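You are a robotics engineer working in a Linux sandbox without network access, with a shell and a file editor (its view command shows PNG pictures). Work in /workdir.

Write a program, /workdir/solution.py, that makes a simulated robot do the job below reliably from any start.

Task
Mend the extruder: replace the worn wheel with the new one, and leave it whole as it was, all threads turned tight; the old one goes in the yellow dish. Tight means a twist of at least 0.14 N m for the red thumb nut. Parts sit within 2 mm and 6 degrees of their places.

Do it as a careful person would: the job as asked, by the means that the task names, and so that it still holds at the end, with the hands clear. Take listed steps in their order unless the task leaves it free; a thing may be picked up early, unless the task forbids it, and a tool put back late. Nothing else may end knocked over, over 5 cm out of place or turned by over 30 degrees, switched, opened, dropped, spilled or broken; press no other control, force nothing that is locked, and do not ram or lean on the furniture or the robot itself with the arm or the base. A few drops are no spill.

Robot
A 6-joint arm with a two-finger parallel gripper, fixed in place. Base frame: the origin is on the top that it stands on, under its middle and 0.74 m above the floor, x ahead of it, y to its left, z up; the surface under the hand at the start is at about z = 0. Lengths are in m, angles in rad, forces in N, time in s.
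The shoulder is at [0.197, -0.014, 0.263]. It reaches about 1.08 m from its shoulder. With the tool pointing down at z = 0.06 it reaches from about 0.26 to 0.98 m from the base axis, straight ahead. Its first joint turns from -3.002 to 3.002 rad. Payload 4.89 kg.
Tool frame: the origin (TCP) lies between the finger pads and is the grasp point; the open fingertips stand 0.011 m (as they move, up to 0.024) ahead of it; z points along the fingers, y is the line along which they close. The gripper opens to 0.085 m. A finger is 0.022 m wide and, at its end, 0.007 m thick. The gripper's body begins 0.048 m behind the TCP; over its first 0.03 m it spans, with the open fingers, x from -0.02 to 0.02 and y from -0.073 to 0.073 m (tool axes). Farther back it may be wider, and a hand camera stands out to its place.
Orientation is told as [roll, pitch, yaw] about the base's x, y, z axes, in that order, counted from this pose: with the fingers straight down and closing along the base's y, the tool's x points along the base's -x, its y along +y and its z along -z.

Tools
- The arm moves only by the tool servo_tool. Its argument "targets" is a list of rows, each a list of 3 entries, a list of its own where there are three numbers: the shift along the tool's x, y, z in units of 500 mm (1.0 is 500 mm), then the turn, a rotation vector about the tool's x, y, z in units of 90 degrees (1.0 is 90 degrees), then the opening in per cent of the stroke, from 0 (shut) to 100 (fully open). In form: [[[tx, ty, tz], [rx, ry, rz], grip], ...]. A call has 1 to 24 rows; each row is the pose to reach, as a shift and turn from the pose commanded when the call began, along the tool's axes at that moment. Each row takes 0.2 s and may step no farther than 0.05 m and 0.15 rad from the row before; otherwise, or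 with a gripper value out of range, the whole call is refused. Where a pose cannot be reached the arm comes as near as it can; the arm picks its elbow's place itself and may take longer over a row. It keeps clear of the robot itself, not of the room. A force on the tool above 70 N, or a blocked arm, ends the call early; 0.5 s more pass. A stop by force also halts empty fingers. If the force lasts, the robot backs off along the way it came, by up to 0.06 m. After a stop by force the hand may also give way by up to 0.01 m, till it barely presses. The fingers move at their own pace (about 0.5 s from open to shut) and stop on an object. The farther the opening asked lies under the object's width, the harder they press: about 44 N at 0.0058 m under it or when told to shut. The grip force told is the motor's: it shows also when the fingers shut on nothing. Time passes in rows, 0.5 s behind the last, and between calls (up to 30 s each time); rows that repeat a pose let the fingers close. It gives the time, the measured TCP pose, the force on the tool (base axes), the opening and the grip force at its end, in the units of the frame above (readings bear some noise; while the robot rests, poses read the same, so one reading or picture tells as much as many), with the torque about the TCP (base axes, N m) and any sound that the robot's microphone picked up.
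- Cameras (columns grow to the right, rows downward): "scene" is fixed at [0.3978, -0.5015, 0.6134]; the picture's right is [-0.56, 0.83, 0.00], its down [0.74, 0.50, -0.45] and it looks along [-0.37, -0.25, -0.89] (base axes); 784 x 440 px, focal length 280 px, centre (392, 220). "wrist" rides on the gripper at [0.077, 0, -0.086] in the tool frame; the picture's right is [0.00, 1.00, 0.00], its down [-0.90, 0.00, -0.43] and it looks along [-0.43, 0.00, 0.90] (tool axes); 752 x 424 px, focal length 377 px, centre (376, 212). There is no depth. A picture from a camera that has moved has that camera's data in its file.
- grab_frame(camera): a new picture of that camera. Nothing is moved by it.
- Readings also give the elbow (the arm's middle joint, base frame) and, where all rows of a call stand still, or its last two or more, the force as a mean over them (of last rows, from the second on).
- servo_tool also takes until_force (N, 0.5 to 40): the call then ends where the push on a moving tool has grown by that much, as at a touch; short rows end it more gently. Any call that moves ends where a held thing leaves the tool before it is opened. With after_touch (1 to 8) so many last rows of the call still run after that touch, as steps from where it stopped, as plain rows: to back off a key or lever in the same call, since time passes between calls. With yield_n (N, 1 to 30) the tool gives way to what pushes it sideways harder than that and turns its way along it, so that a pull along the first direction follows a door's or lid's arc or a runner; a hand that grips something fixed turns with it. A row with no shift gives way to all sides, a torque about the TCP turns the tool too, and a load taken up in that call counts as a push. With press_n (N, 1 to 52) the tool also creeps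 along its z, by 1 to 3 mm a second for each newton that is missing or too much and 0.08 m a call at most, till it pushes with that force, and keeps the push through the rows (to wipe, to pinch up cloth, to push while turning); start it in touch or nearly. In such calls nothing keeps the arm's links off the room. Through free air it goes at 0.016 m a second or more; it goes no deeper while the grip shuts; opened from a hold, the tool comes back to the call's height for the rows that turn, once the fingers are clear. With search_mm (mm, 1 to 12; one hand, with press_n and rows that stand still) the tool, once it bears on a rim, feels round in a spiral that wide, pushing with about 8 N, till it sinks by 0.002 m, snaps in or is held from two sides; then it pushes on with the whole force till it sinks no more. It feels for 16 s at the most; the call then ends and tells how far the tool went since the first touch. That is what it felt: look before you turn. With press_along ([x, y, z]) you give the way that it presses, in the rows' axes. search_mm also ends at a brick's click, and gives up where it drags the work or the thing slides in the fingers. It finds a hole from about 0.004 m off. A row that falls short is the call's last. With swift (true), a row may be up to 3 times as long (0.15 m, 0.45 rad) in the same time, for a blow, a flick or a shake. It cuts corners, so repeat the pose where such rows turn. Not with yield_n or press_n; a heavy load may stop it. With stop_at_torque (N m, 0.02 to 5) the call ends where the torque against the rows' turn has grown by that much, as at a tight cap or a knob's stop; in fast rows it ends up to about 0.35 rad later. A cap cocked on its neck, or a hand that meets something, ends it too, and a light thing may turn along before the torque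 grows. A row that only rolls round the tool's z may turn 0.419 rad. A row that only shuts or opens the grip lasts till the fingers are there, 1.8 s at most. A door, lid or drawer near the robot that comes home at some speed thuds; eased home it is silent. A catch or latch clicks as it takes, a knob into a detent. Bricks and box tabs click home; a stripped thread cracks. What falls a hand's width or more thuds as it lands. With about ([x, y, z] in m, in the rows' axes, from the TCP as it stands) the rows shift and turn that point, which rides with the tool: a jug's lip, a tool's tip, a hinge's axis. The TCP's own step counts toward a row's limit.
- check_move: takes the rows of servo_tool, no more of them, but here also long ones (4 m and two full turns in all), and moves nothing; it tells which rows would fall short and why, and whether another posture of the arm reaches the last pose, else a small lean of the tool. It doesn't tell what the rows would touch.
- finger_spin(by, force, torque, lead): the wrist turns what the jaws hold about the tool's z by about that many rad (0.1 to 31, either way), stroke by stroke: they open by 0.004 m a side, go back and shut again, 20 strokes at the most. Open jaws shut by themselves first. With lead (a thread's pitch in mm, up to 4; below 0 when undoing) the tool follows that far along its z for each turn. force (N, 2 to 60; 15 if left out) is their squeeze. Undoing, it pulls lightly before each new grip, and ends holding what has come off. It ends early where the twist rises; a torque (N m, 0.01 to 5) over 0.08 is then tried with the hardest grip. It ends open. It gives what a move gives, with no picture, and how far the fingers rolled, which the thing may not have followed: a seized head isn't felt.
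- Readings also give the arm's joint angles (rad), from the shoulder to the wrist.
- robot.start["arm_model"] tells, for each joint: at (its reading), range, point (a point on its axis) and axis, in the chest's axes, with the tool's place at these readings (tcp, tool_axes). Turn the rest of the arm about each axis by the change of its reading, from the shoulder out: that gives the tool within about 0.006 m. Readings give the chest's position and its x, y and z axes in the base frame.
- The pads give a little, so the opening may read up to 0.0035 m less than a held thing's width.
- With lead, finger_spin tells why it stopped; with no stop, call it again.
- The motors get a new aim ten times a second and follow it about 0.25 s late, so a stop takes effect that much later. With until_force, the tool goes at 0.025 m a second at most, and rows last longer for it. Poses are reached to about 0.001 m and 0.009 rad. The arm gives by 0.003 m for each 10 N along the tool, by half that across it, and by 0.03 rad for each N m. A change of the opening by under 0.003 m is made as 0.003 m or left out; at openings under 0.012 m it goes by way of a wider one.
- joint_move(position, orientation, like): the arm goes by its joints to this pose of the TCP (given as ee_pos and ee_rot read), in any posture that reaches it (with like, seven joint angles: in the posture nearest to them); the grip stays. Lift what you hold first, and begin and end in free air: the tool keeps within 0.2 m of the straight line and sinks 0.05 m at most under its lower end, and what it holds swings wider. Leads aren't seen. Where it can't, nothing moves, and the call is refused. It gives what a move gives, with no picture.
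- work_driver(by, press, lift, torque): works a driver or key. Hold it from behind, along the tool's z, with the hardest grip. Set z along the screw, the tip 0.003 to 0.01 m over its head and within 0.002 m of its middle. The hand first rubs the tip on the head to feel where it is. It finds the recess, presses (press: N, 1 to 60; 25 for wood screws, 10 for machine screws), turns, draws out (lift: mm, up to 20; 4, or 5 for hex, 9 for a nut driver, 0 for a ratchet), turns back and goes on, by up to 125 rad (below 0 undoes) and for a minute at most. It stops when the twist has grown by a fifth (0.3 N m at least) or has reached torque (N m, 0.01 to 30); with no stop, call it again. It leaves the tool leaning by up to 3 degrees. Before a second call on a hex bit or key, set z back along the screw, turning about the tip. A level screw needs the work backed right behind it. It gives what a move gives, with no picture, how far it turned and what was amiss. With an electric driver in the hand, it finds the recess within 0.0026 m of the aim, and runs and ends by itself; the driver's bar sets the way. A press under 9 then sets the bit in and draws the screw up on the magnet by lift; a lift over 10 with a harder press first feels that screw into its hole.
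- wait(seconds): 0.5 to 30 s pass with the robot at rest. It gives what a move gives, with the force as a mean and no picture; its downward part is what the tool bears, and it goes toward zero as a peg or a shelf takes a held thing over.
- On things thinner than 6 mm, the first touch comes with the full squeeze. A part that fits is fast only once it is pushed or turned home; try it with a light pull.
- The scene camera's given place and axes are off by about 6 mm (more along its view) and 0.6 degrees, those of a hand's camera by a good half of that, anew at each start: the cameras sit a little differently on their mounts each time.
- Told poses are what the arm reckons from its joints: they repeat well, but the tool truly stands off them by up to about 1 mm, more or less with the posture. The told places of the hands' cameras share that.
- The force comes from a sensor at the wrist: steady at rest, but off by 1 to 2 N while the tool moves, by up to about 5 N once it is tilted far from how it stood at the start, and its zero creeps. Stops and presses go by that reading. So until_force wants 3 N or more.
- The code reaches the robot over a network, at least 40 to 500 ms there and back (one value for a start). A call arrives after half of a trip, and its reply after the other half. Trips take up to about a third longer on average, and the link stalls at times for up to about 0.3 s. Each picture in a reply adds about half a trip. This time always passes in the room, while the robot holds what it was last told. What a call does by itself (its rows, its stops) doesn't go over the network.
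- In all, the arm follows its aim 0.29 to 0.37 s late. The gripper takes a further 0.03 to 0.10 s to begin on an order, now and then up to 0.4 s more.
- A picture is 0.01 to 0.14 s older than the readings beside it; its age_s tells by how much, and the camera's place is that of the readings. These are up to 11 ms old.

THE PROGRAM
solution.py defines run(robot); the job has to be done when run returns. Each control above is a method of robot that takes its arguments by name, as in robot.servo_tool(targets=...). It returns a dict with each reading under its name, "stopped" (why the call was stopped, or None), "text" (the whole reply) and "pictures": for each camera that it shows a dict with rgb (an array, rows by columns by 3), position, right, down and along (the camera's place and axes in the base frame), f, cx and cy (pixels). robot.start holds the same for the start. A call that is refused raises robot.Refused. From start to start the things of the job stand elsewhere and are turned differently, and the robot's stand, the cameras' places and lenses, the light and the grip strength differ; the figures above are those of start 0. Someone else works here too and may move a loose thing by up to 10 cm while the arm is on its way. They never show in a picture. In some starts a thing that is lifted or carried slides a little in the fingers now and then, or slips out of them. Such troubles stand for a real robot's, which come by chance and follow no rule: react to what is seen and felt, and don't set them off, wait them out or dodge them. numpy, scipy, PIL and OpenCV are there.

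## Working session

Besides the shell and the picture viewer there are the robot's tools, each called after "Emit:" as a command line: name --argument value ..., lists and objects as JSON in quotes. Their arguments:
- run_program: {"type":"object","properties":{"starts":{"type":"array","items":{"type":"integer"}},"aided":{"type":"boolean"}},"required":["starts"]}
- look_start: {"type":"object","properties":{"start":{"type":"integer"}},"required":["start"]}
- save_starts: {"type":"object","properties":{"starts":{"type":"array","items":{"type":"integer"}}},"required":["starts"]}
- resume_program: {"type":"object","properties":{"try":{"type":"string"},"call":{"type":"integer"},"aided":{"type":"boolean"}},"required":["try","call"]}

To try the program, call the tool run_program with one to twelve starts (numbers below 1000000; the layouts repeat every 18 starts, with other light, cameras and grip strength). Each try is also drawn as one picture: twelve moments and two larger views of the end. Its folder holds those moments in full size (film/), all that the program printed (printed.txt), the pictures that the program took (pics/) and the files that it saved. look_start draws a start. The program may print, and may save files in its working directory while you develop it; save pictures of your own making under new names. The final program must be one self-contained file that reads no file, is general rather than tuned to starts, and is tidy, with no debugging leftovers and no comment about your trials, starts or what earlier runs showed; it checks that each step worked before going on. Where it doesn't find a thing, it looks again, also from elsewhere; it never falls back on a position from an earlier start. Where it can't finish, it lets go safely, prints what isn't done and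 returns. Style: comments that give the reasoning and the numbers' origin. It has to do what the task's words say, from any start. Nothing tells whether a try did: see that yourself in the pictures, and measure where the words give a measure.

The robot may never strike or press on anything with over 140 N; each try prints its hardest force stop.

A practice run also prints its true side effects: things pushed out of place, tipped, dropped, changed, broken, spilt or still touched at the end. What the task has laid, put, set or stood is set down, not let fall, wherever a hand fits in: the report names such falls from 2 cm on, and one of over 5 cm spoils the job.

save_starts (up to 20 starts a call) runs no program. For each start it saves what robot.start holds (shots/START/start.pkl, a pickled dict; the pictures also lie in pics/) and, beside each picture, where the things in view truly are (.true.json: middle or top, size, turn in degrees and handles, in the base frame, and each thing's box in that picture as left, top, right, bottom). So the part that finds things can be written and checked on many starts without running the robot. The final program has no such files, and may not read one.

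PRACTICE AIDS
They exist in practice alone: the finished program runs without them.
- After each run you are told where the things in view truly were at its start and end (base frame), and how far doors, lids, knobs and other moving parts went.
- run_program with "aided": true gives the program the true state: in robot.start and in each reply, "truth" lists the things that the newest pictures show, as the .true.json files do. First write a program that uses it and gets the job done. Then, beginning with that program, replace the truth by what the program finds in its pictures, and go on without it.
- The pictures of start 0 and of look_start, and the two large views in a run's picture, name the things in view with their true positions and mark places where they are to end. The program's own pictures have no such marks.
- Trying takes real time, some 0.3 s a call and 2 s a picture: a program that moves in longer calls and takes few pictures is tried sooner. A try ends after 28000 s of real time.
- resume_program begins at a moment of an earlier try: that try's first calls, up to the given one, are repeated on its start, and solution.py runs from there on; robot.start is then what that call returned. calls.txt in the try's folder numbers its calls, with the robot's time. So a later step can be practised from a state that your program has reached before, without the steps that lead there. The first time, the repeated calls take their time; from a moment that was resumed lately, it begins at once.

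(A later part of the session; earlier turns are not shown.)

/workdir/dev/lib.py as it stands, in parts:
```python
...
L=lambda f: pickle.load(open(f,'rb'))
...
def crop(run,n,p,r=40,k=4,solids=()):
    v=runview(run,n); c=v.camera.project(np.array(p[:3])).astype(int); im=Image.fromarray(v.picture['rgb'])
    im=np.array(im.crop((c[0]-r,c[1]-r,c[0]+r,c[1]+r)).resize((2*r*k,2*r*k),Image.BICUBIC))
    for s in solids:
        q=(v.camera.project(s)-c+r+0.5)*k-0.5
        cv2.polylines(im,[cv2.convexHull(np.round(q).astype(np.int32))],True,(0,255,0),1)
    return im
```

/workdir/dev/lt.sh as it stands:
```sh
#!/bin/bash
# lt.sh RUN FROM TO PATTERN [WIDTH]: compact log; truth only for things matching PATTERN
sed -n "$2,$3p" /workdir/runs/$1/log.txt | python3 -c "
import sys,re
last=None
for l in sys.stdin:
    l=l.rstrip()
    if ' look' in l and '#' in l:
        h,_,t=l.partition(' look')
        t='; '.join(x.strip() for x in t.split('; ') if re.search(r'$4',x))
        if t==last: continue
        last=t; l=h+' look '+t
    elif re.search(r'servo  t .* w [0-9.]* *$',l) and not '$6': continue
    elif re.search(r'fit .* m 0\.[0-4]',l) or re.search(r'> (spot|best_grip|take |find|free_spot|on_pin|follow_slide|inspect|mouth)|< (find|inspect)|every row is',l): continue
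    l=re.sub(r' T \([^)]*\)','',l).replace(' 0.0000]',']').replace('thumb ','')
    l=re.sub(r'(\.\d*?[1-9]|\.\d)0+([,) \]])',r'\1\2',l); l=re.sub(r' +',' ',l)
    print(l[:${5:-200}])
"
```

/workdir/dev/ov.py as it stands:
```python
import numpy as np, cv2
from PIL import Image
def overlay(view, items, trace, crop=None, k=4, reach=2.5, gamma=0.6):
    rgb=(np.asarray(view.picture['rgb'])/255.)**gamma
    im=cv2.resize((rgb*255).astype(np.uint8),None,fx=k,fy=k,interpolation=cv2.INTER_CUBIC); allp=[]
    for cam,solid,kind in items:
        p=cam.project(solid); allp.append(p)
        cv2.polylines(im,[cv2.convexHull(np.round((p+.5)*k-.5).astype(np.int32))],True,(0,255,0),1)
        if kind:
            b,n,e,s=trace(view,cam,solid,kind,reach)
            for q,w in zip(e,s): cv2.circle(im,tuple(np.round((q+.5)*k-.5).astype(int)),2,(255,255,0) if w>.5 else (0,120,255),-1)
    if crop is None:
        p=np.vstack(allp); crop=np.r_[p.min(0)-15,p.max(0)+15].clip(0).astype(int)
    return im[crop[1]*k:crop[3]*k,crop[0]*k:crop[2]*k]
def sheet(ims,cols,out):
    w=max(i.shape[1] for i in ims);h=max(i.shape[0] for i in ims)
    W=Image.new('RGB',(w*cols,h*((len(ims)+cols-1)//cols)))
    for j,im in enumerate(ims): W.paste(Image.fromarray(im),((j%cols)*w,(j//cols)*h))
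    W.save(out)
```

Emit:
run_program --starts '[51,52,53,54,55,56,57,58,59,60,61,66]'

```text
start 51: the program ran to its end; ended at 1215 s after 293 calls; force stops 0; side effects: none; picture: runs/036_start51/film.png
truly, at the start (base frame, m): new wheel middle [0.339, 0.016, 0.017], turned -21.0 degrees; extruder cover middle [0.523, 0.099, 0.087], turned 45.0 degrees; red thumb nut middle [0.496, 0.072, 0.098], turned 45.0 degrees; red thumb nut middle [0.55, 0.126, 0.098], turned 45.0 degrees; worn wheel middle [0.523, 0.099, 0.073], turned 45.0 degrees; feed scrap top [0.596, 0.212, 0.013], turned -125.0 degrees; extruder leaflet middle [0.331, 0.343, 0.133], turned 43.0 degrees
truly, at the end (base frame, m): extruder cover middle [0.525, 0.099, 0.087], turned 44.0 degrees; red thumb nut middle [0.497, 0.073, 0.098], turned 4.0 degrees; red thumb nut middle [0.551, 0.126, 0.098], turned 19.0 degrees; worn wheel middle [0.596, 0.211, 0.021], turned 46.0 degrees; feed scrap top [0.596, 0.212, 0.013], turned -125.0 degrees; extruder leaflet middle [0.331, 0.343, 0.133], turned 43.0 degrees
Setback: the fingers missed the new wheel.
Done: the new wheel is in, the cover is on, both nuts are tight and the worn wheel is in the dish.

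start 52: the program ran to its end; ended at 1155 s after 279 calls; force stops 0; side effects: none; picture: runs/036_start52/film.png
truly, at the start (base frame, m): new wheel middle [0.329, 0.168, 0.017], turned 47.0 degrees; extruder cover middle [0.453, 0.17, 0.087], turned 45.0 degrees; red thumb nut middle [0.426, 0.143, 0.098], turned 45.0 degrees; red thumb nut middle [0.479, 0.197, 0.098], turned 45.0 degrees; feed scrap top [0.541, 0.294, 0.013], turned 45.0 degrees; extruder middle [0.453, 0.17, 0.056], turned 45.0 degrees
truly, at the end (base frame, m): worn wheel middle [0.541, 0.293, 0.021], turned 48.0 degrees; feed scrap top [0.541, 0.294, 0.013], turned 45.0 degrees; extruder leaflet middle [0.272, 0.387, 0.133], turned 54.0 degrees
Done: the new wheel is in, the cover is on, both nuts are tight and the worn wheel is in the dish.

start 53: the program ran to its end; ended at 1170 s after 285 calls; force stops 0; side effects: none; picture: runs/036_start53/film.png
truly, at the start (base frame, m): new wheel middle [0.421, 0.17, 0.017], turned 143.0 degrees; extruder cover middle [0.559, 0.134, 0.087], turned 45.0 degrees; red thumb nut middle [0.532, 0.107, 0.098], turned 45.0 degrees; red thumb nut middle [0.585, 0.161, 0.098], turned 45.0 degrees; feed scrap top [0.647, 0.258, 0.013], turned 45.0 degrees; yellow dish middle [0.647, 0.258, 0.02], turned 45.0 degrees; extruder middle [0.559, 0.134, 0.056], turned 45.0 degrees; extruder leaflet middle [0.335, 0.301, 0.133], turned 40.0 degrees; repair jig plate middle [0.548, 0.145, 0.01], turned 45.0 degrees
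truly, at the end (base frame, m): extruder cover middle [0.559, 0.135, 0.087], turned 45.0 degrees; worn wheel middle [0.647, 0.258, 0.021], turned 45.0 degrees; feed scrap top [0.647, 0.258, 0.013], turned 45.0 degrees; extruder leaflet middle [0.335, 0.301, 0.133], turned 40.0 degrees
Setback: the fingers missed the cover.
Done: the new wheel is in, the cover is on, both nuts are tight and the worn wheel is in the dish.

start 54: the program ran to its end; ended at 1144 s after 267 calls; force stops 0; side effects: none; picture: runs/036_start54/film.png
truly, at the start (base frame, m): new wheel middle [0.33, -0.337, 0.017], turned -132.0 degrees; extruder cover middle [0.25, -0.49, 0.087], turned -90.0 degrees; red thumb nut middle [0.25, -0.452, 0.098], turned -90.0 degrees; red thumb nut middle [0.25, -0.528, 0.098], turned -90.0 degrees; feed scrap top [0.275, -0.64, 0.013], turned -90.0 degrees; extruder middle [0.25, -0.49, 0.056], turned -90.0 degrees; repair jig plate middle [0.265, -0.49, 0.01], turned -90.0 degrees; yellow dish middle [0.275, -0.64, 0.02], turned -90.0 degrees; extruder leaflet middle [0.534, -0.438, 0.133], turned -96.0 degrees
truly, at the end (base frame, m): extruder cover middle [0.25, -0.49, 0.087], turned -90.0 degrees; red thumb nut middle [0.249, -0.452, 0.098], turned -104.0 degrees; red thumb nut middle [0.251, -0.528, 0.098], turned -108.0 degrees; worn wheel middle [0.275, -0.641, 0.021], turned -90.0 degrees; feed scrap top [0.275, -0.64, 0.013], turned -90.0 degrees; extruder leaflet middle [0.534, -0.438, 0.133], turned -96.0 degrees
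Done: the new wheel is in, the cover is on, both nuts are tight and the worn wheel is in the dish.

start 55: the program ran to its end; ended at 2955 s after 952 calls; force stops 0; side effects: none; picture: runs/036_start55/film.png
truly, at the start (base frame, m): new wheel middle [0.322, 0.127, 0.017], turned 165.0 degrees; extruder cover middle [0.453, 0.17, 0.087], turned 45.0 degrees; red thumb nut middle [0.426, 0.143, 0.098], turned 45.0 degrees; red thumb nut middle [0.479, 0.197, 0.098], turned 45.0 degrees; feed scrap top [0.541, 0.294, 0.013], turned 45.0 degrees; extruder middle [0.453, 0.17, 0.056], turned 45.0 degrees; repair jig plate middle [0.442, 0.18, 0.01], turned 45.0 degrees; yellow dish middle [0.541, 0.294, 0.02], turned 45.0 degrees
truly, at the end (base frame, m): extruder cover middle [0.453, 0.17, 0.087], turned 45.0 degrees; red thumb nut middle [0.426, 0.143, 0.098], turned 66.0 degrees; red thumb nut middle [0.48, 0.196, 0.098], turned -133.0 degrees; worn wheel middle [0.546, 0.315, 0.021], turned 49.0 degrees; feed scrap top [0.546, 0.316, 0.013], turned 47.0 degrees; extruder leaflet middle [0.202, 0.334, 0.133], turned 41.0 degrees
Setback: a part slipped out of the fingers.
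Setback: a part slipped out of the fingers.
Setback: a part slipped out of the fingers.
Setback: a part slipped out of the fingers.
Setback: the cover was not found.
Setback: the cover was not found.
Setback: the cover was not found.
Setback: the cover was not found.
Setback: the cover could not be set upright in the open.
Setback: a part slipped out of the fingers.
Done: the new wheel is in, the cover is on, both nuts are tight and the worn wheel is in the dish.

start 56: the program ran to its end; ended at 1252 s after 318 calls; force stops 0; side effects: none; picture: runs/036_start56/film.png
truly, at the start (base frame, m): new wheel middle [0.464, 0.163, 0.017], turned -125.0 degrees; extruder cover middle [0.523, 0.099, 0.087], turned 45.0 degrees; red thumb nut middle [0.496, 0.072, 0.098], turned 45.0 degrees; red thumb nut middle [0.55, 0.126, 0.098], turned 45.0 degrees; feed scrap top [0.612, 0.223, 0.013], turned 45.0 degrees; yellow dish middle [0.612, 0.223, 0.02], turned 45.0 degrees; extruder middle [0.523, 0.099, 0.056], turned 45.0 degrees; extruder leaflet middle [0.317, 0.287, 0.133], turned 45.0 degrees; repair jig plate middle [0.513, 0.11, 0.01], turned 45.0 degrees
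truly, at the end (base frame, m): extruder cover middle [0.524, 0.099, 0.087], turned 44.0 degrees; red thumb nut middle [0.496, 0.073, 0.098], turned 15.0 degrees; red thumb nut middle [0.551, 0.125, 0.098], turned -86.0 degrees; worn wheel middle [0.612, 0.222, 0.021], turned 38.0 degrees; feed scrap top [0.612, 0.223, 0.013], turned 45.0 degrees; extruder leaflet middle [0.332, 0.295, 0.133], turned 45.0 degrees
Setback: a part slipped out of the fingers.
Done: the new wheel is in, the cover is on, both nuts are tight and the worn wheel is in the dish.

start 57: the program ran to its end; ended at 1462 s after 525 calls; force stops 0; side effects: none; picture: runs/036_start57/film.png
truly, at the start (base frame, m): new wheel middle [0.502, 0.188, 0.017], turned 73.0 degrees; extruder cover middle [0.453, 0.099, 0.087], turned 45.0 degrees; red thumb nut middle [0.426, 0.072, 0.098], turned 45.0 degrees; red thumb nut middle [0.479, 0.126, 0.098], turned 45.0 degrees; feed scrap top [0.365, 0.151, 0.013], turned -44.0 degrees; extruder middle [0.453, 0.099, 0.056], turned 45.0 degrees; repair jig plate middle [0.442, 0.11, 0.01], turned 45.0 degrees; yellow dish middle [0.365, 0.151, 0.02], turned -44.0 degrees
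truly, at the end (base frame, m): new wheel middle [0.502, 0.188, 0.017], turned 73.0 degrees; extruder cover middle [0.415, 0.168, 0.018], turned -35.0 degrees; red thumb nut middle [0.558, 0.191, 0.016], turned 134.0 degrees; red thumb nut middle [0.452, 0.226, 0.016], turned 42.0 degrees; worn wheel middle [0.452, 0.099, 0.073], turned 45.0 degrees; feed scrap top [0.353, 0.136, 0.013], turned -37.0 degrees; extruder leaflet middle [0.313, 0.364, 0.133], turned 54.0 degrees
Setback: a part slipped out of the fingers.
Setback: the cover was not found.
Setback: the cover was not found.
Setback: the cover was not found.
Setback: the cover was not found.
Setback: the cover was not found.
Setback: the cover was not found.
Setback: the cover was not found.
Not done: take off the cover; put the worn wheel in the dish; fit the new wheel; fit the cover; screw on the near nut; screw on the far nut; try the near nut again, now that the cover has settled; see that the worn wheel is still in the dish.

start 58: the program ran to its end; ended at 1307 s after 332 calls; force stops 0; side effects: none; picture: runs/036_start58/film.png
truly, at the start (base frame, m): new wheel middle [0.301, -0.333, 0.017], turned 151.0 degrees; extruder cover middle [0.25, -0.49, 0.087], turned -90.0 degrees; red thumb nut middle [0.25, -0.452, 0.098], turned -90.0 degrees; red thumb nut middle [0.25, -0.528, 0.098], turned -90.0 degrees; feed scrap top [0.275, -0.64, 0.013], turned -90.0 degrees; extruder middle [0.25, -0.49, 0.056], turned -90.0 degrees; yellow dish middle [0.275, -0.64, 0.02], turned -90.0 degrees; repair jig plate middle [0.265, -0.49, 0.01], turned -90.0 degrees; extruder leaflet middle [0.537, -0.454, 0.133], turned -86.0 degrees
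truly, at the end (base frame, m): worn wheel middle [0.275, -0.641, 0.021], turned -90.0 degrees; feed scrap top [0.275, -0.64, 0.013], turned -90.0 degrees; extruder leaflet middle [0.537, -0.454, 0.133], turned -86.0 degrees
Setback: a part slipped out of the fingers.
Setback: the new wheel slipped out of the fingers.
Setback: the fingers missed the far thumb nut.
Done: the new wheel is in, the cover is on, both nuts are tight and the worn wheel is in the dish.

start 59: the program ran to its end; ended at 1119 s after 262 calls; force stops 0; side effects: none; picture: runs/036_start59/film.png
truly, at the start (base frame, m): new wheel middle [0.261, -0.21, 0.017], turned -12.0 degrees; extruder cover middle [0.39, -0.3, 0.087], turned 0.0 degrees; red thumb nut middle [0.352, -0.3, 0.098], turned 0.0 degrees; red thumb nut middle [0.428, -0.3, 0.098], turned 0.0 degrees; feed scrap top [0.338, -0.197, 0.013], turned 161.0 degrees; extruder leaflet middle [0.372, -0.012, 0.133], turned 6.0 degrees; extruder middle [0.39, -0.3, 0.056], turned 0.0 degrees; yellow dish middle [0.338, -0.197, 0.02], turned 161.0 degrees; repair jig plate middle [0.39, -0.285, 0.01], turned 0.0 degrees
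truly, at the end (base frame, m): extruder cover middle [0.391, -0.301, 0.087], turned -1.0 degrees; red thumb nut middle [0.352, -0.3, 0.098], turned 107.0 degrees; red thumb nut middle [0.428, -0.301, 0.098], turned -28.0 degrees; worn wheel middle [0.338, -0.197, 0.021], turned 0.0 degrees; feed scrap top [0.338, -0.197, 0.013], turned 161.0 degrees; extruder leaflet middle [0.379, -0.037, 0.133], turned 9.0 degrees
Done: the new wheel is in, the cover is on, both nuts are tight and the worn wheel is in the dish.

start 60: the program ran to its end; ended at 1153 s after 266 calls; force stops 0; side effects: none; picture: runs/036_start60/film.png
truly, at the start (base frame, m): new wheel middle [0.318, -0.317, 0.017], turned 94.0 degrees; extruder cover middle [0.25, -0.49, 0.087], turned -90.0 degrees; red thumb nut middle [0.25, -0.452, 0.098], turned -90.0 degrees; red thumb nut middle [0.25, -0.528, 0.098], turned -90.0 degrees; feed scrap top [0.304, -0.607, 0.013], turned 96.0 degrees; extruder middle [0.25, -0.49, 0.056], turned -90.0 degrees; repair jig plate middle [0.265, -0.49, 0.01], turned -90.0 degrees; yellow dish middle [0.304, -0.607, 0.02], turned 96.0 degrees
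truly, at the end (base frame, m): extruder cover middle [0.25, -0.49, 0.087], turned -90.0 degrees; red thumb nut middle [0.251, -0.452, 0.098], turned -143.0 degrees; red thumb nut middle [0.25, -0.528, 0.098], turned -103.0 degrees; worn wheel middle [0.304, -0.607, 0.021], turned -90.0 degrees; feed scrap top [0.304, -0.607, 0.013], turned 96.0 degrees; extruder leaflet middle [0.533, -0.495, 0.133], turned -81.0 degrees
Done: the new wheel is in, the cover is on, both nuts are tight and the worn wheel is in the dish.

start 61: the program ran to its end; ended at 1135 s after 260 calls; force stops 0; side effects: none; picture: runs/036_start61/film.png
truly, at the start (base frame, m): new wheel middle [0.324, -0.367, 0.017], turned 92.0 degrees; extruder cover middle [0.25, -0.49, 0.087], turned -90.0 degrees; red thumb nut middle [0.25, -0.452, 0.098], turned -90.0 degrees; red thumb nut middle [0.25, -0.528, 0.098], turned -90.0 degrees; feed scrap top [0.283, -0.609, 0.013], turned -5.0 degrees
truly, at the end (base frame, m): extruder cover middle [0.25, -0.49, 0.087], turned -90.0 degrees; red thumb nut middle [0.25, -0.452, 0.098], turned -91.0 degrees; red thumb nut middle [0.25, -0.528, 0.098], turned -101.0 degrees; worn wheel middle [0.283, -0.609, 0.021], turned -90.0 degrees; feed scrap top [0.283, -0.609, 0.013], turned -5.0 degrees; extruder leaflet middle [0.539, -0.554, 0.133], turned -94.0 degrees
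Done: the new wheel is in, the cover is on, both nuts are tight and the worn wheel is in the dish.

start 66: the program ran to its end; ended at 1185 s after 285 calls; force stops 0; side effects: none; picture: runs/036_start66/film.png
truly, at the start (base frame, m): new wheel middle [0.544, 0.191, 0.017], turned -109.0 degrees; extruder cover middle [0.488, 0.134, 0.087], turned 45.0 degrees; red thumb nut middle [0.461, 0.108, 0.098], turned 45.0 degrees; red thumb nut middle [0.515, 0.161, 0.098], turned 45.0 degrees; feed scrap top [0.576, 0.258, 0.013], turned 45.0 degrees; extruder leaflet middle [0.28, 0.312, 0.133], turned 44.0 degrees; yellow dish middle [0.576, 0.258, 0.02], turned 45.0 degrees; extruder middle [0.488, 0.134, 0.056], turned 45.0 degrees; repair jig plate middle [0.477, 0.145, 0.01], turned 45.0 degrees
truly, at the end (base frame, m): extruder cover middle [0.489, 0.134, 0.087], turned 45.0 degrees; red thumb nut middle [0.461, 0.107, 0.098], turned -47.0 degrees; red thumb nut middle [0.515, 0.161, 0.098], turned -95.0 degrees; worn wheel middle [0.576, 0.258, 0.021], turned 45.0 degrees; feed scrap top [0.576, 0.258, 0.013], turned 45.0 degrees; extruder leaflet middle [0.292, 0.319, 0.133], turned 44.0 degrees
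Done: the new wheel is in, the cover is on, both nuts are tight and the worn wheel is in the dish.
```

```bash
cd /workdir && ls runs | tail -13 && grep -n "Setback\|<!" runs/036_start57/log.txt | head -40; wc -l runs/036_start57/log.txt runs/036_start55/log.txt
```

```text
036_start51
036_start52
036_start53
036_start54
036_start55
036_start56
036_start57
036_start58
036_start59
036_start60
036_start61
036_start66
cal0.pk
167: <! put_down Setback('a part slipped out of the fingers')
168:<! take_off Setback('a part slipped out of the fingers')
432: <! find Setback('the cover was not found')
433:<! take_off Setback('the cover was not found')
575:  <! lay_out_cover Setback('the cover was not found')
576: <! find Setback('the cover was not found')
577:<! take_off Setback('the cover was not found')
720:  <! lay_out_cover Setback('the cover was not found')
721: <! find Setback('the cover was not found')
722:<! take_off Setback('the cover was not found')
864:  <! lay_out_cover Setback('the cover was not found')
865: <! find Setback('the cover was not found')
866:<! take_off Setback('the cover was not found')
1008:  <! lay_out_cover Setback('the cover was not found')
1009: <! find Setback('the cover was not found')
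1010:<! take_off Setback('the cover was not found')
1163:  <! lay_out_cover Setback('the cover was not found')
1164: <! find Setback('the cover was not found')
1165:<! take_off Setback('the cover was not found')
1295:  <! lay_out_cover Setback('the cover was not found')
1296: <! find Setback('the cover was not found')
1297:<! take_off Setback('the cover was not found')
  1300 runs/036_start57/log.txt
  2236 runs/036_start55/log.txt
  3536 total
```

View /workdir/runs/036_start57/film.png

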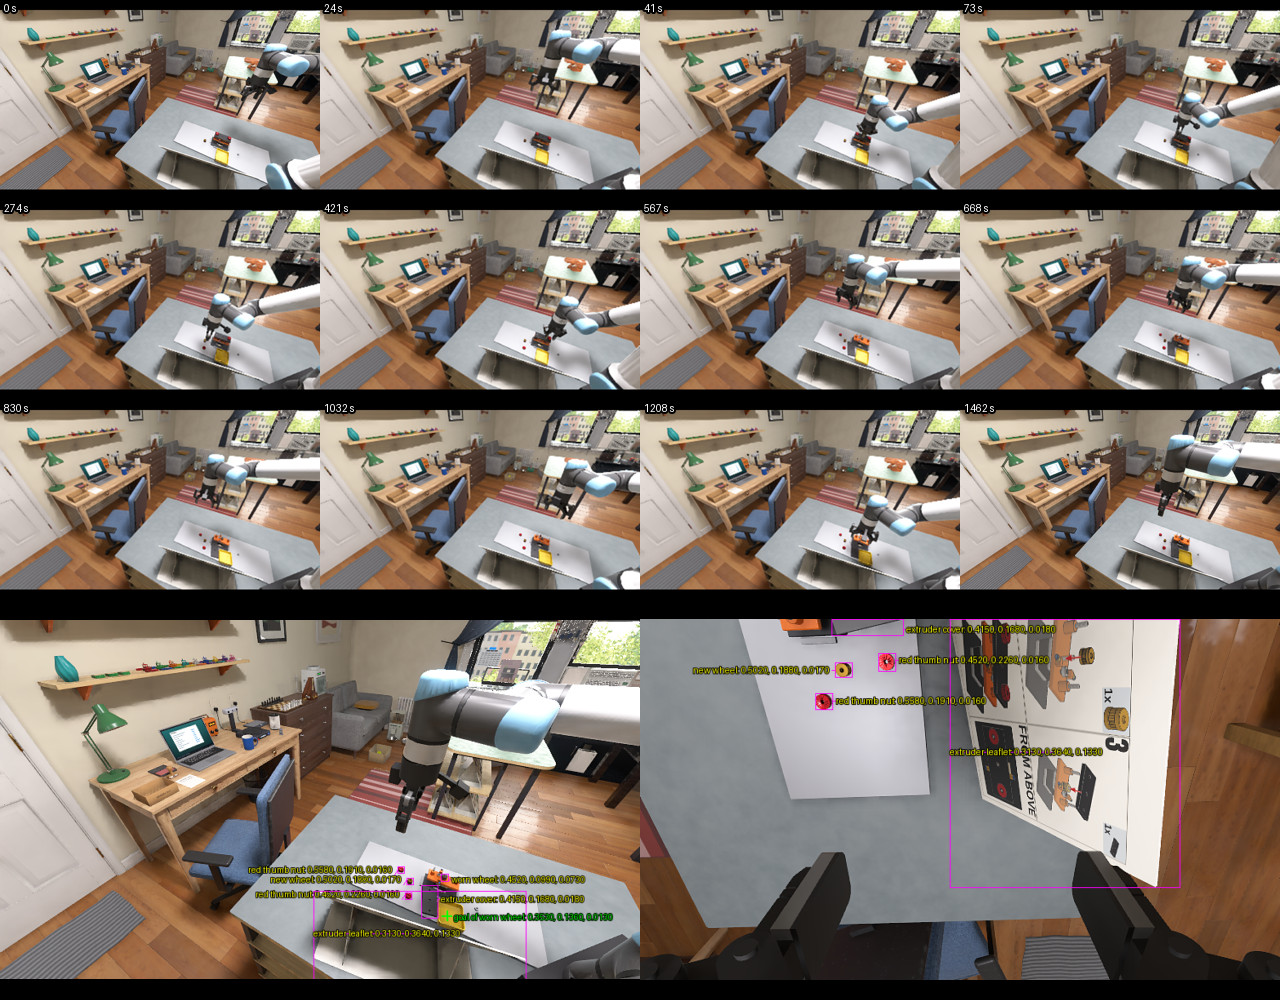

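```bash
cd /workdir && dev/lt.sh 036_start57 150 580 'cover' 170 | cut -c1-170 | head -150; cat dev/lib.py; cat dev/sl_test.py
```

```text
 fit dark [0.4518 0.0986 0.0875 0.7877 0.0003] m 0.8070
 < on_pin [0.4518 0.0986 0.0875 0.7877 0.0003]
 > lift_off cover [0.4518 0.0986 0.0875 0.7877 0.0003]
 > grasp cover [0.4518 0.0986 0.0875 0.7877 0.0003] 0.7877 0.0 0.0000
 > grasp_at cover [0.4518 0.0986 0.107] 0.7877 0.0 0.058 0.0090
 #86 servo {'until_force': 5} t 509.4 (0.4515, 0.0985, 0.1074) (0.002, -0.004, 0.785) F (0.1, -0.2, 0.9) w 0.0581
 #88 look 
 in_hand [0.0002 0.0001 -0.0199 0.0 0.0003] 0.8967
 > put_down [0.523 0.283 0.014 0.794]
 #90 servo t 513.6 (0.4852, 0.1843, 0.1462) (-0.003, 0.005, 0.794) F (0.1, 0.1, 0.4) w 0.0361 STOP stopped in row 4: the held thing left the tool; the commanded pose is n
 <! put_down Setback('a part slipped out of the fingers')
<! take_off Setback('a part slipped out of the fingers')
> empty_hand cover
> take_off cover
 < free_spot [0.523 0.283 0.014 0.7877]
 fit orange [0.4517 0.0988 0.0095 0.785] m 0.8375
 extruder [0.4517 0.0988 0.0095 0.785]
 < on_pin None
 fit dark [0.4331 0.1833 0.0152 2.5965] m 0.6483
 < spot ()
 fit dark [0.4209 0.1897 0.021 2.6004] m 0.6601
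 < spot ([0.4209 0.1897 0.021 -0.5412])
 fit dark [0.433 0.1836 0.0181 2.5743] m 0.6773
 < spot ()
 fit dark [0.1327 0.0726 0.0156 1.5626] m 0.5834
 fit dark [0.4199 0.1917 0.02 2.5724] m 0.5882
 fit dark [0.3957 0.2066 0.0181 2.5699] m 0.5222
 < spot ([0.4199 0.1917 0.02 -0.5692], [0.3957 0.2066 0.0181 -0.5717], [0.1327 0.0726 0.0156 1.5626], [0.1389 0.0284 0.021 1.5715])
 fit dark [0.433 0.1835 0.0183 2.5749] m 0.6520
 < spot ()
 fit dark [0.147 0.0757 0.0241 1.6657] m 0.5431
 < spot ()
 fit dark [0.4329 0.1837 0.0164 2.613] m 0.7660
 fit dark [0.402 0.2012 0.0176 2.6179] m 0.5543
 < spot ([0.4329 0.1837 0.0164 -0.5286], [0.402 0.2012 0.0176 -0.5237])
 fit dark [0.4326 0.1838 0.0198 2.5797] m 0.6491
 < spot ()
 fit dark [0.1402 0.0745 0.018 1.662] m 0.6088
 < spot ()
 > lay_out_cover
 slanting [0.4328 0.1833 0.0187] [0.0909 0.0672 0.9936] match 0.8024
 > slanting_grips [0.4328 0.1833 0.0187]
 < slanting_grips ()
 > push_out [0.4328 0.1833 0.0187 2.5896]
 #158 servo {'until_force': 4} t 691.0 (0.4772, 0.2086, 0.0464) (0.0, 0.0, -0.785) F (-0.1, -0.5, 0.6) w 0.0000
 #159 servo {'until_force': 5} t 696.5 (0.4571, 0.1971, 0.0462) (0.0, 0.0, -0.785) F (0.2, 0.0, 0.1) w 0.0000
 #160 servo {'until_force': 5} t 701.8 (0.4391, 0.188, 0.0465) (0.004, 0.003, -0.786) F (0.4, 2.3, 0.4) w 0.0 STOP touch
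 < spot ()
 fit dark [0.4077 0.1731 0.02 2.5492] m 0.6626
 < spot ([0.4077 0.1731 0.02 2.5492])
 fit dark [0.4156 0.1688 0.0199 2.5365] m 0.5334
 < spot ()
 fit dark [0.4093 0.1757 0.0307 2.5452] m 0.5310
 fit dark [0.1352 0.0725 0.0174 1.5478] m 0.5600
 < spot ([0.1352 0.0725 0.0174 1.5478], [0.1375 0.0316 0.0197 1.571])
 #182 servo t 754.0 (0.2365, 0.1064, 0.1948) (-0.002, 0.003, -1.265) F (0.6, -0.4, 0.6) w 0.0851 out of reach, approached as far as the arm can: row 8 (row 8: the arm wou
 #184 servo t 755.1 (0.2365, 0.1064, 0.1948) (-0.002, 0.003, -1.264) F (0.5, -0.1, 0.5) w 0.0851 out of reach, approached as far as the arm can: row 1 (row 1: the arm wou
 fit dark [0.4248 0.1719 0.0015 2.5768] m 0.5904
 < spot ()
 #186 servo t 756.9 (0.2365, 0.1064, 0.1948) (-0.002, 0.003, -1.264) F (0.5, -0.7, 0.3) w 0.0851 out of reach, approached as far as the arm can: row 1 (row 1: the arm wou
 #188 servo t 758.0 (0.236, 0.1055, 0.1947) (-0.001, 0.003, -1.272) F (0.8, -0.1, 0.3) w 0.0851 out of reach, approached as far as the arm can: row 1 (row 1: the arm woul
 fit dark [0.4248 0.1719 0.0015 2.5771] m 0.5897
 < spot ()
 fit dark [0.4024 0.178 0.0153 2.5511] m 0.5948
 < spot ([0.4024 0.178 0.0153 2.5511])
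 fit dark [0.4157 0.168 0.0179 2.5295] m 0.6200
 < spot ()
 <! find Setback('the cover was not found')
<! take_off Setback('the cover was not found')
> take_off cover
 < free_spot [0.523 0.283 0.014 0.785]
 fit orange [0.4517 0.0988 0.0095 0.7876] m 0.8312
 extruder [0.4517 0.0988 0.0095 0.7876]
 < on_pin None
 < spot ()
 fit dark [0.4075 0.173 0.0201 2.5515] m 0.6679
 < spot ([0.4075 0.173 0.0201 2.5515], [0.1287 -0.0943 0.016 1.581])
 fit dark [0.4159 0.1685 0.0181 2.5459] m 0.5855
 < spot ()
 #220 servo t 825.2 (0.273, 0.0439, 0.1588) (0.0, 0.002, -1.545) F (0.0, -0.1, 0.4) w 0.0851 out of reach, approached as far as the arm can: row 7 (row 7: the arm would m
 #222 servo t 826.2 (0.2729, 0.0435, 0.1588) (0.0, 0.002, -1.543) F (-0.1, -0.1, 0.4) w 0.0851 out of reach, approached as far as the arm can: row 1 (row 1: the arm would
 < spot ()
 fit dark [0.1356 0.0733 0.018 1.552] m 0.5756
 < spot ([0.1356 0.0733 0.018 1.552])
 #230 servo t 845.9 (0.2365, 0.1067, 0.1939) (-0.002, 0.004, -1.269) F (-0.1, 0.3, 0.6) w 0.0851 out of reach, approached as far as the arm can: row 8 (row 8: the arm wou
 #232 servo t 846.9 (0.2365, 0.1067, 0.1939) (-0.002, 0.002, -1.267) F (0.1, 0.3, 0.5) w 0.0851 out of reach, approached as far as the arm can: row 1 (row 1: the arm woul
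 fit dark [0.425 0.1719 0.0011 2.5772] m 0.5831
 < spot ()
 fit dark [0.408 0.1739 0.016 2.5585] m 0.5898
 < spot ([0.408 0.1739 0.016 2.5585])
 fit dark [0.4159 0.1683 0.0183 2.5486] m 0.5928
 < spot ()
 > lay_out_cover
 slanting [0.4131 0.1698 0.0168] [0.1819 0.0078 0.9833] match 0.6005
 <! lay_out_cover Setback('the cover was not found')
 <! find Setback('the cover was not found')
<! take_off Setback('the cover was not found')
> take_off cover
import sys,pickle,glob,time,json
src=''.join(open(f).read() for f in sorted(glob.glob('/workdir/src/p*.py')))
exec(compile(src,'sol','exec'))
sys.path.insert(0,'/workdir/dev')
from ov import *
np.set_printoptions(suppress=True,linewidth=200)
L=lambda f: pickle.load(open(f,'rb'))
def oldview(f,mount,w=None):
    d=L(f); w=d.get('width',.085) if w is None else w; R=Rotation.from_euler('xyz',d['ee_rot']).as_matrix()
    v=View(d,mount,1.0,[box(*b)@R.T+d['ee_pos'] for b in finger_boxes(w)]); v.d=d; return v
def runview(run,n,mount=None,cast=None):
    S=L(f'/workdir/runs/{run}/state.pk'); st=S[n]
    pic=dict(st['cam']); pic['rgb']=np.array(Image.open(picfile(run,n)).convert('RGB'))
    r=st['reply']; R=Rotation.from_euler('xyz',r['ee_rot']).as_matrix()
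    v=View(pic,st['mount'] if mount is None else mount,st.get('cast',1.0) if cast is None else cast,[box(*b)@R.T+r['ee_pos'] for b in finger_boxes(r['gripper_width'])]); v.st=st; v.n=n; v.R=R; v.p=np.array(r['ee_pos']); return v

def picfile(run,n):
    S=L(f'/workdir/runs/{run}/state.pk'); fs=sorted(glob.glob(f'/workdir/runs/{run}/pics/*_wrist.png'),key=lambda f:int(f.split('/')[-1].split('_')[0]))
    return fs[1:][sorted(S).index(n)]

def crop(run,n,p,r=40,k=4,solids=()):
    v=runview(run,n); c=v.camera.project(np.array(p[:3])).astype(int); im=Image.fromarray(v.picture['rgb'])
    im=np.array(im.crop((c[0]-r,c[1]-r,c[0]+r,c[1]+r)).resize((2*r*k,2*r*k),Image.BICUBIC))
    for s in solids:
        q=(v.camera.project(s)-c+r+0.5)*k-0.5
        cv2.polylines(im,[cv2.convexHull(np.round(q).astype(np.int32))],True,(0,255,0),1)
    return im
exec(open('/workdir/dev/lib.py').read())
ax0=np.array([0.0602,0,0]); ims=[]
class A:
    def can_face(s,*a): return True
    def lower(s,*a): return False
    def move(s,p,**k): s.end=p
cases=eval(sys.argv[1])
for run,ns in cases:
    vs=[runview(run,n) for n in ns]; ex=vs[0].st['extruder']
    b=Bench(ex,1); region=(b.past_edge<0)&(apart(b.points(0.).T,ax0).T>0.3)
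    j=Job.__new__(Job); j.extruder=ex; j.bench=b; j.fitted=set(); j.last_seen={DISH:vs[0].st['last_seen']['dish']}; j.arm=A(); j.open_table=b.open_table(vs)
    for seeds in (1,):
        b.likely_poses=(lambda *a:[]) if not seeds else (lambda *a: Bench.likely_poses(b,*a))
        mid,ax,m=b.slanting_cover(vs,region); print(ns,seeds,np.round(mid,4),np.round(np.abs(ax[2]),2),round(m,2))
    body = lattice(COVER.solid[0], COVER.solid[-1], 0.003) @ ax.T + mid
    h=j.heights(vs,[body]); im=np.dstack([np.clip((h+0.01)/0.06,0,1)*255]*3).astype(np.uint8)
    im[b.cells(body)+(2,)]=200
    gs=j.slanting_grips(mid,ax,body,h)
    for g in gs[:1]:
        gap=b.room(h,underside(finger_boxes(g[3])+BODY_BOXES),g[1][None],[g[2]])[0,0]
        print('  ',len(gs),g[0].width,np.round(g[1],4),np.round(g[2:],3),gap)
        pts=underside(finger_boxes(g[3])[:4])@turn(g[2]).T+g[1]; im[b.cells(pts)]=(255,0,0)
    j.travel=lambda p,yaw,**k: setattr(j,'st',(p,yaw)); j.release=lambda:0
    j.push_out(np.r_[mid,np.arctan2(ax[1,0],ax[0,0]),0],body,h)
    for p,c in ((j.st[0],(0,255,0)),(j.arm.end,(0,140,0))):
        im[b.cells(underside(finger_boxes(0)[:4])@turn(j.st[1]).T+p)]=c
    ims.append(cv2.resize(im[140:300,90:250],None,fx=2,fy=2,interpolation=cv2.INTER_NEAREST))
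sheet(ims,4,'/workdir/dev/lean50.png')
```

```bash
cd /workdir && grep -n "look" runs/036_start57/log.txt | awk -F'#' '{print $2}' | awk '{printf "%s ",$1}' | cut -c1-500; echo; python3 - <<'E'
exec(open('/workdir/dev/lib.py').read())
run='036_start57'
S=L(f'/workdir/runs/{run}/state.pk'); ns=[n for n in sorted(S) if 100<n<200]
print(ns)
E
sed -n 195,300p runs/036_start57/log.txt | grep -n "look\|fit dark\|lay_out\|slanting" | cut -c1-110 | head -70
```

```text
2 3 6 8 11 15 17 19 25 27 29 32 34 36 48 54 56 58 72 78 80 82 88 92 94 96 98 100 103 106 109 111 113 116 119 121 123 126 129 132 135 137 139 142 145 148 151 154 163 165 167 170 173 175 177 180 183 185 187 189 191 194 197 199 202 204 206 208 210 212 215 217 219 221 223 225 228 231 233 235 238 240 242 244 247 250 253 255 257 259 261 263 265 268 271 273 275 278 281 283 285 287 289 292 295 297 299 302 305 308 310 312 314 316 318 320 323 325 327 329 332 335 337 339 341 343 346 349 351 353 356 359 362

[103, 106, 109, 111, 113, 116, 119, 121, 123, 126, 129, 132, 135, 137, 139, 142, 145, 148, 151, 154, 163, 165, 167, 170, 173, 175, 177, 180, 183, 185, 187, 189, 191, 194, 197, 199]
1:    fit dark [0.4503 0.0973 0.1056 0.7822 0.0227] m 0.1555
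2:    fit dark [0.4512 0.0976 0.1031 0.7845 0.1802] m 0.1523
3:    fit dark [0.4507 0.0974 0.1073 0.7939 0.0688] m 0.1764
4:    fit dark [0.4535 0.1005 0.1065 0.7804 -0.0071] m 0.1562
5:    fit dark [0.4516 0.0978 0.1058 0.7837 0.1135] m 0.1493
6:    fit dark [0.4521 0.0989 0.1096 0.7948 0.0061] m 0.1524
7:    fit dark [0.4527 0.0991 0.1110 0.7882 -0.0360] m 0.1705
8:    fit dark [0.4513 0.0971 0.1073 0.7766 0.0753] m 0.1745
12:  #98 look 
14:  #100 look 
16:     fit dark [0.4331 0.1833 0.0152 2.5965 0.0000] m 0.6483
17:     fit dark [0.4782 0.1758 0.0164 3.0699 0.0000] m 0.1042
18:     fit dark [0.3951 0.1752 0.0132 1.0095 0.0000] m 0.4189
19:     fit dark [0.3917 0.2086 0.0157 2.5901 0.0000] m 0.3714
20:     fit dark [0.1825 0.0777 0.0141 2.5676 0.0000] m 0.0292
24:  #103 look 
27:  #106 look 
29:     fit dark [0.1352 0.0363 0.0055 1.8877 0.0000] m 0.2306
30:     fit dark [0.4209 0.1897 0.0210 2.6004 0.0000] m 0.6601
31:     fit dark [0.1319 -0.0004 0.0152 1.6823 0.0000] m 0.1450
32:     fit dark [0.1297 -0.0364 0.0164 1.5587 0.0000] m 0.3139
33:     fit dark [0.1278 -0.0731 0.0149 1.5835 0.0000] m 0.3605
37:  #109 look 
39:  #111 look 
41:     fit dark [0.4330 0.1836 0.0181 2.5743 0.0000] m 0.6773
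42:     fit dark [0.4034 0.2023 0.0188 2.5829 0.0000] m 0.4039
43:     fit dark [0.3106 0.1567 0.0012 0.9458 0.0000] m 0.3569
44:     fit dark [0.3200 0.2022 0.0354 0.8046 0.0000] m 0.2640
45:     fit dark [0.4024 0.1603 0.0157 0.8097 0.0000] m 0.1182
48:  #113 look 
51:  #116 look 
53:     fit dark [0.1327 0.0726 0.0156 1.5626 0.0000] m 0.5834
54:     fit dark [0.4199 0.1917 0.0200 2.5724 0.0000] m 0.5882
55:     fit dark [0.1389 0.0284 0.0210 1.5715 0.0000] m 0.4870
56:     fit dark [0.3957 0.2066 0.0181 2.5699 0.0000] m 0.5222
57:     fit dark [0.2818 0.2031 0.0161 2.9174 0.0000] m 0.2169
61:  #119 look 
63:  #121 look 
65:     fit dark [0.4330 0.1835 0.0183 2.5749 0.0000] m 0.6520
66:     fit dark [0.4036 0.2020 0.0187 2.5836 0.0000] m 0.4084
67:     fit dark [0.3095 0.1732 0.0119 1.3532 0.0000] m 0.0580
68:     fit dark [0.2852 0.2094 0.0142 2.8141 0.0000] m 0.1213
69:     fit dark [0.2907 0.1356 0.0010 0.8516 0.0000] m 0.0702
72:  #123 look 
75:  #126 look 
77:     fit dark [0.3890 0.2115 0.0162 2.5684 0.0000] m 0.3533
78:     fit dark [0.4214 0.1908 0.0180 2.5807 0.0000] m 0.4859
79:     fit dark [0.1470 0.0757 0.0241 1.6657 0.0000] m 0.5431
80:     fit dark [0.3040 0.1817 0.0102 1.5717 0.0000] m 0.0986
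81:     fit dark [0.2993 0.1455 0.0045 0.8268 0.0000] m 0.0712
85:  #129 look 
88:  #132 look 
90:     fit dark [0.4329 0.1837 0.0164 2.6130 0.0000] m 0.7660
91:     fit dark [0.1327 -0.0038 0.0162 1.7091 0.0000] m 0.2564
92:     fit dark [0.1334 0.0355 0.0092 1.8554 0.0000] m 0.2166
93:     fit dark [0.4020 0.2012 0.0176 2.6179 0.0000] m 0.5543
94:     fit dark [0.1007 0.0093 0.0156 3.0951 0.0000] m 0.2333
98:  #135 look 
100:  #137 look 
102:     fit dark [0.4326 0.1838 0.0198 2.5797 0.0000] m 0.6491
103:     fit dark [0.4059 0.2004 0.0195 2.5854 0.0000] m 0.4091
104:     fit dark [0.3087 0.1824 0.0099 1.3977 0.0000] m 0.0689
105:     fit dark [0.4674 0.1860 0.0114 3.5161 0.0000] m 0.0661
106:     fit dark [0.3564 0.2831 0.0188 2.2427 0.0000] m 0.0698
```

```bash
cd /workdir && python3 - <<'E'
exec(open('/workdir/dev/lib.py').read())
run='036_start57'
ims=[crop(run,n,[0.433,0.183,0.018],110,2) for n in (98,100)]+[crop(run,n,[0.433,0.183,0.018],55,4) for n in (151,)]
ims+=[crop(run,n,[0.415,0.168,0.018],110,2) for n in (173,175)]+[crop(run,n,[0.415,0.168,0.018],55,4) for n in (170,)]
sheet(ims,3,'/workdir/dev/s57.png')
E
dev/lt.sh 036_start55 1 2300 'cover' 150 | grep -n "Setback\|slanting\|push_out\|lay_out\|best_grip\|free_spot\|grasp_at\|STOP\|put_down" | cut -c1-170 | head -120
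```

```text
9: #20 servo {'until_force': 4} t 36.1 (0.4525, 0.1703, 0.1162) (0.0, -0.002, 2.358) F (-0.2, 0.2, 0.7) w 0.0 STOP touch
19: < free_spot [0.5725 0.206 0.016 -0.7793]
26: > grasp_at far nut [0.4789 0.1967 0.1187] 0.7917 0.0 0.034 0.0130
31: > put_down [0.5725 0.206 0.016 -0.7793]
34: #49 servo {'until_force': 4} t 283.8 (0.5743, 0.2049, 0.0341) (0.0, 0.04, -0.783) F (0.6, 0.0, 1.3) w 0.0205 STOP touch
36: < free_spot [0.3252 0.1833 0.016 0.7917]
43: > grasp_at near nut [0.426 0.1435 0.119] 0.8001 0.0 0.034 0.0130
48: > put_down [0.3252 0.1833 0.016 0.7917]
49: #68 servo t 502.4 (0.3385, 0.1775, 0.1462) (-0.003, 0.0, 1.047) F (0.2, -0.4, -0.1) w 0.0116 heard: thud STOP stopped in row 15: the held thing left 
50: <! put_down Setback('a part slipped out of the fingers')
51:<! take_off Setback('a part slipped out of the fingers')
54: < free_spot [0.4587 0.3185 0.016 2.3709]
61: < free_spot [0.6496 0.3267 0.014 2.3678]
68: > grasp_at cover [0.4516 0.1692 0.1067] 0.7966 0.0 0.058 0.0091
71: > put_down [0.6496 0.3267 0.014 2.3678]
72: #91 servo t 539.1 (0.4512, 0.1688, 0.1461) (-0.002, 0.003, 0.792) F (-0.1, 0.2, -0.4) w 0.0363 STOP stopped in row 4: the held thing left the tool; t
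73: <! put_down Setback('a part slipped out of the fingers')
74:<! take_off Setback('a part slipped out of the fingers')
77: < free_spot [0.6496 0.3267 0.014 2.3682]
84: > grasp_at cover [0.4512 0.1694 0.1064] 0.7947 0.0 0.058 0.0093
87: > put_down [0.6496 0.3267 0.014 2.3682]
88: #104 servo t 559.5 (0.4511, 0.1696, 0.1466) (0.0, -0.004, 0.798) F (-0.1, 0.1, -0.2) w 0.036 STOP stopped in row 4: the held thing left the tool; the
89: <! put_down Setback('a part slipped out of the fingers')
90:<! take_off Setback('a part slipped out of the fingers')
93: < free_spot [0.6496 0.3267 0.014 2.3672]
100: > grasp_at cover [0.4509 0.1697 0.1067] 0.7949 0.0 0.058 0.0093
103: > put_down [0.6496 0.3267 0.014 2.3672]
104: #118 servo t 582.4 (0.5396, 0.2389, 0.146) (0.007, 0.0, 1.485) F (0.0, 0.1, 0.1) w 0.0363 STOP stopped in row 6: the held thing left the tool; the co
105: <! put_down Setback('a part slipped out of the fingers')
106:<! take_off Setback('a part slipped out of the fingers')
109: < free_spot [0.6496 0.3267 0.014 2.3668]
133: > lay_out_cover
134: slanting [0.5249 0.2162 0.0276] [0.1888 0.2148 0.9582] match 0.8637
135: > slanting_grips [0.5249 0.2162 0.0276]
136: < slanting_grips ()
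137: > push_out [0.5249 0.2162 0.0276 -1.0313]
158: <! find Setback('the cover was not found')
159:<! take_off Setback('the cover was not found')
161: < free_spot [0.6496 0.3267 0.014 2.3639]
181: > lay_out_cover
182: slanting [0.5019 0.2365 0.0165] [0.0469 0.038 0.9982] match 0.8112
183: > slanting_grips [0.5019 0.2365 0.0165]
184: < slanting_grips ()
185: > push_out [0.5019 0.2365 0.0165 2.3535]
188: #280 servo {'until_force': 5} t 1013.5 (0.5213, 0.2044, 0.0423) (0.001, 0.0, 0.274) F (0.0, 0.3, -0.4) w 0.0 STOP touch
208: <! find Setback('the cover was not found')
209:<! take_off Setback('the cover was not found')
211: < free_spot [0.6497 0.3126 0.014 0.7939]
234: > lay_out_cover
235: slanting [0.4861 0.257 0.0232] [0.1954 0.063 0.9787] match 0.7200
236: > slanting_grips [0.4861 0.257 0.0232]
237: < slanting_grips ()
238: > push_out [0.4861 0.257 0.0232 -0.8164]
265: <! find Setback('the cover was not found')
266:<! take_off Setback('the cover was not found')
268: < free_spot [0.6497 0.3126 0.014 0.7951]
295: > lay_out_cover
296: slanting [0.5044 0.2396 0.0168] [0.0314 0.0793 0.9964] match 0.8134
297: > slanting_grips [0.5044 0.2396 0.0168]
298: < slanting_grips ()
299: > push_out [0.5044 0.2396 0.0168 -0.8201]
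325: <! find Setback('the cover was not found')
326:<! take_off Setback('the cover was not found')
328: < free_spot [0.6497 0.2984 0.014 0.795]
355: > lay_out_cover
356: slanting [0.4994 0.252 0.0137] [0.0294 0.138 0.99] match 0.8949
357: > slanting_grips [0.4994 0.252 0.0137]
358: < slanting_grips ()
359: > push_out [0.4994 0.252 0.0137 2.3051]
376: > grasp_at worn wheel [0.4461 0.1652 0.0911] 0.7939 0.0 0.03 0.0160
379: > put_down [0.5423 0.3078 0.021 0.7939]
382: #622 servo {'until_force': 4} t 1871.5 (0.5383, 0.3021, 0.0394) (-0.003, -0.001, 0.796) F (-0.1, 1.0, 0.0) w 0.0182 STOP touch
401: < best_grip (0.0064, 0.0, 0.0144)
403: > grasp_at new wheel [0.3153 0.1274 0.036] 0.0064 0.0 0.03 0.0160
423: < best_grip (2.3709, 0.0, -0.02)
424: > lay_out_cover
425: slanting [0.5238 0.229 0.0127] [0.0166 0.0523 0.9985] match 0.9164
426: > slanting_grips [0.5238 0.229 0.0127]
427: < slanting_grips ()
428: > push_out [0.5238 0.229 0.0127 2.3693]
436: < best_grip (2.4084, 0.0, -0.024)
437: > lay_out_cover
438: slanting [0.505 0.2468 0.0122] [0.003 0.0525 0.9986] match 0.8780
439: > slanting_grips [0.505 0.2468 0.0122]
440: < slanting_grips ()
441: > push_out [0.505 0.2468 0.0122 2.4075]
450: < best_grip (2.3318, 0.0, -0.022)
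451: > lay_out_cover
452: slanting [0.5234 0.2305 0.0133] [0.0157 0.0627 0.9979] match 0.9675
453: > slanting_grips [0.5234 0.2305 0.0133]
454: < slanting_grips ()
455: > push_out [0.5234 0.2305 0.0133 -0.8152]
462: < best_grip (-0.7774, 0.0, -0.008)
463: > lay_out_cover
464: slanting [0.5474 0.2076 0.0132] [0.0076 0.0143 0.9999] match 0.9347
465: > slanting_grips [0.5474 0.2076 0.0132]
466: < slanting_grips ()
467: > push_out [0.5474 0.2076 0.0132 -0.7775]
475: < best_grip (-0.4269, 0.0, -0.002)
476: > lay_out_cover
477: slanting [0.5473 0.23 0.0135] [0.005 0.0254 0.9997] match 0.9595
478: > slanting_grips [0.5473 0.23 0.0135]
479: < slanting_grips ((cover, [0.5655 0.2217 0.0335], -3.5672, 0.058, 0.0069, -0.005), (cover, [0.5564 0.2258 0.0335], -3.5672, 0.058, 0.0069, -0.005), (
480: < free_spot [0.6569 0.2914 0.014 0.7922]
481: > grasp_at cover [0.5655 0.2217 0.0335] -3.5672 0.0 0.058 0.0069
483: > put_down [0.6569 0.2914 0.014 0.7922] 0.8500
486: #785 servo {'until_force': 4} t 2305.4 (0.6436, 0.2777, 0.0342) (-0.002, 0.003, 0.792) F (0.8, -0.3, 0.0) w 0.0459 STOP touch
487: <! pick_up Setback('the cover could not be set upright in the open')
488:<! put_on Setback('the cover could not be set upright in the open')
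497: < best_grip (0.7965, 0.0, 0.0206)
499: > grasp_at cover [0.6564 0.2905 0.0335] 0.7965 0.0 0.058 0.0090
503: #803 servo t 2339.4 (0.6563, 0.2908, 0.1469) (0.002, -0.002, 0.799) F (0.6, -0.2, -1.3) w 0.036 heard: thud STOP stopped in row 10: the held thing le
504: <! thread_on Setback('a part slipped out of the fingers')
505:<! put_on Setback('a part slipped out of the fingers')
514: < best_grip (0.6615, 0.0, 0.0283)
516: > grasp_at cover [0.6619 0.2894 0.0335] 0.6615 0.0 0.058 0.0090
537: < best_grip (-0.7818, 0.0, 0.016)
539: > grasp_at near nut [0.349 0.174 0.036] -0.7818 0.0 0.034 0.0130
545: #855 servo {'until_force': 6} t 2444.3 (0.4257, 0.1441, 0.1284) (0.0, 0.003, 0.789) F (0.3, 0.0, 0.2) w 0.0221 STOP touch
547: #857 servo {'until_force': 6} t 2449.6 (0.4261, 0.1422, 0.1233) (0.002, 0.003, 0.789) F (0.5, 0.5, -0.5) w 0.0221 STOP touch
```

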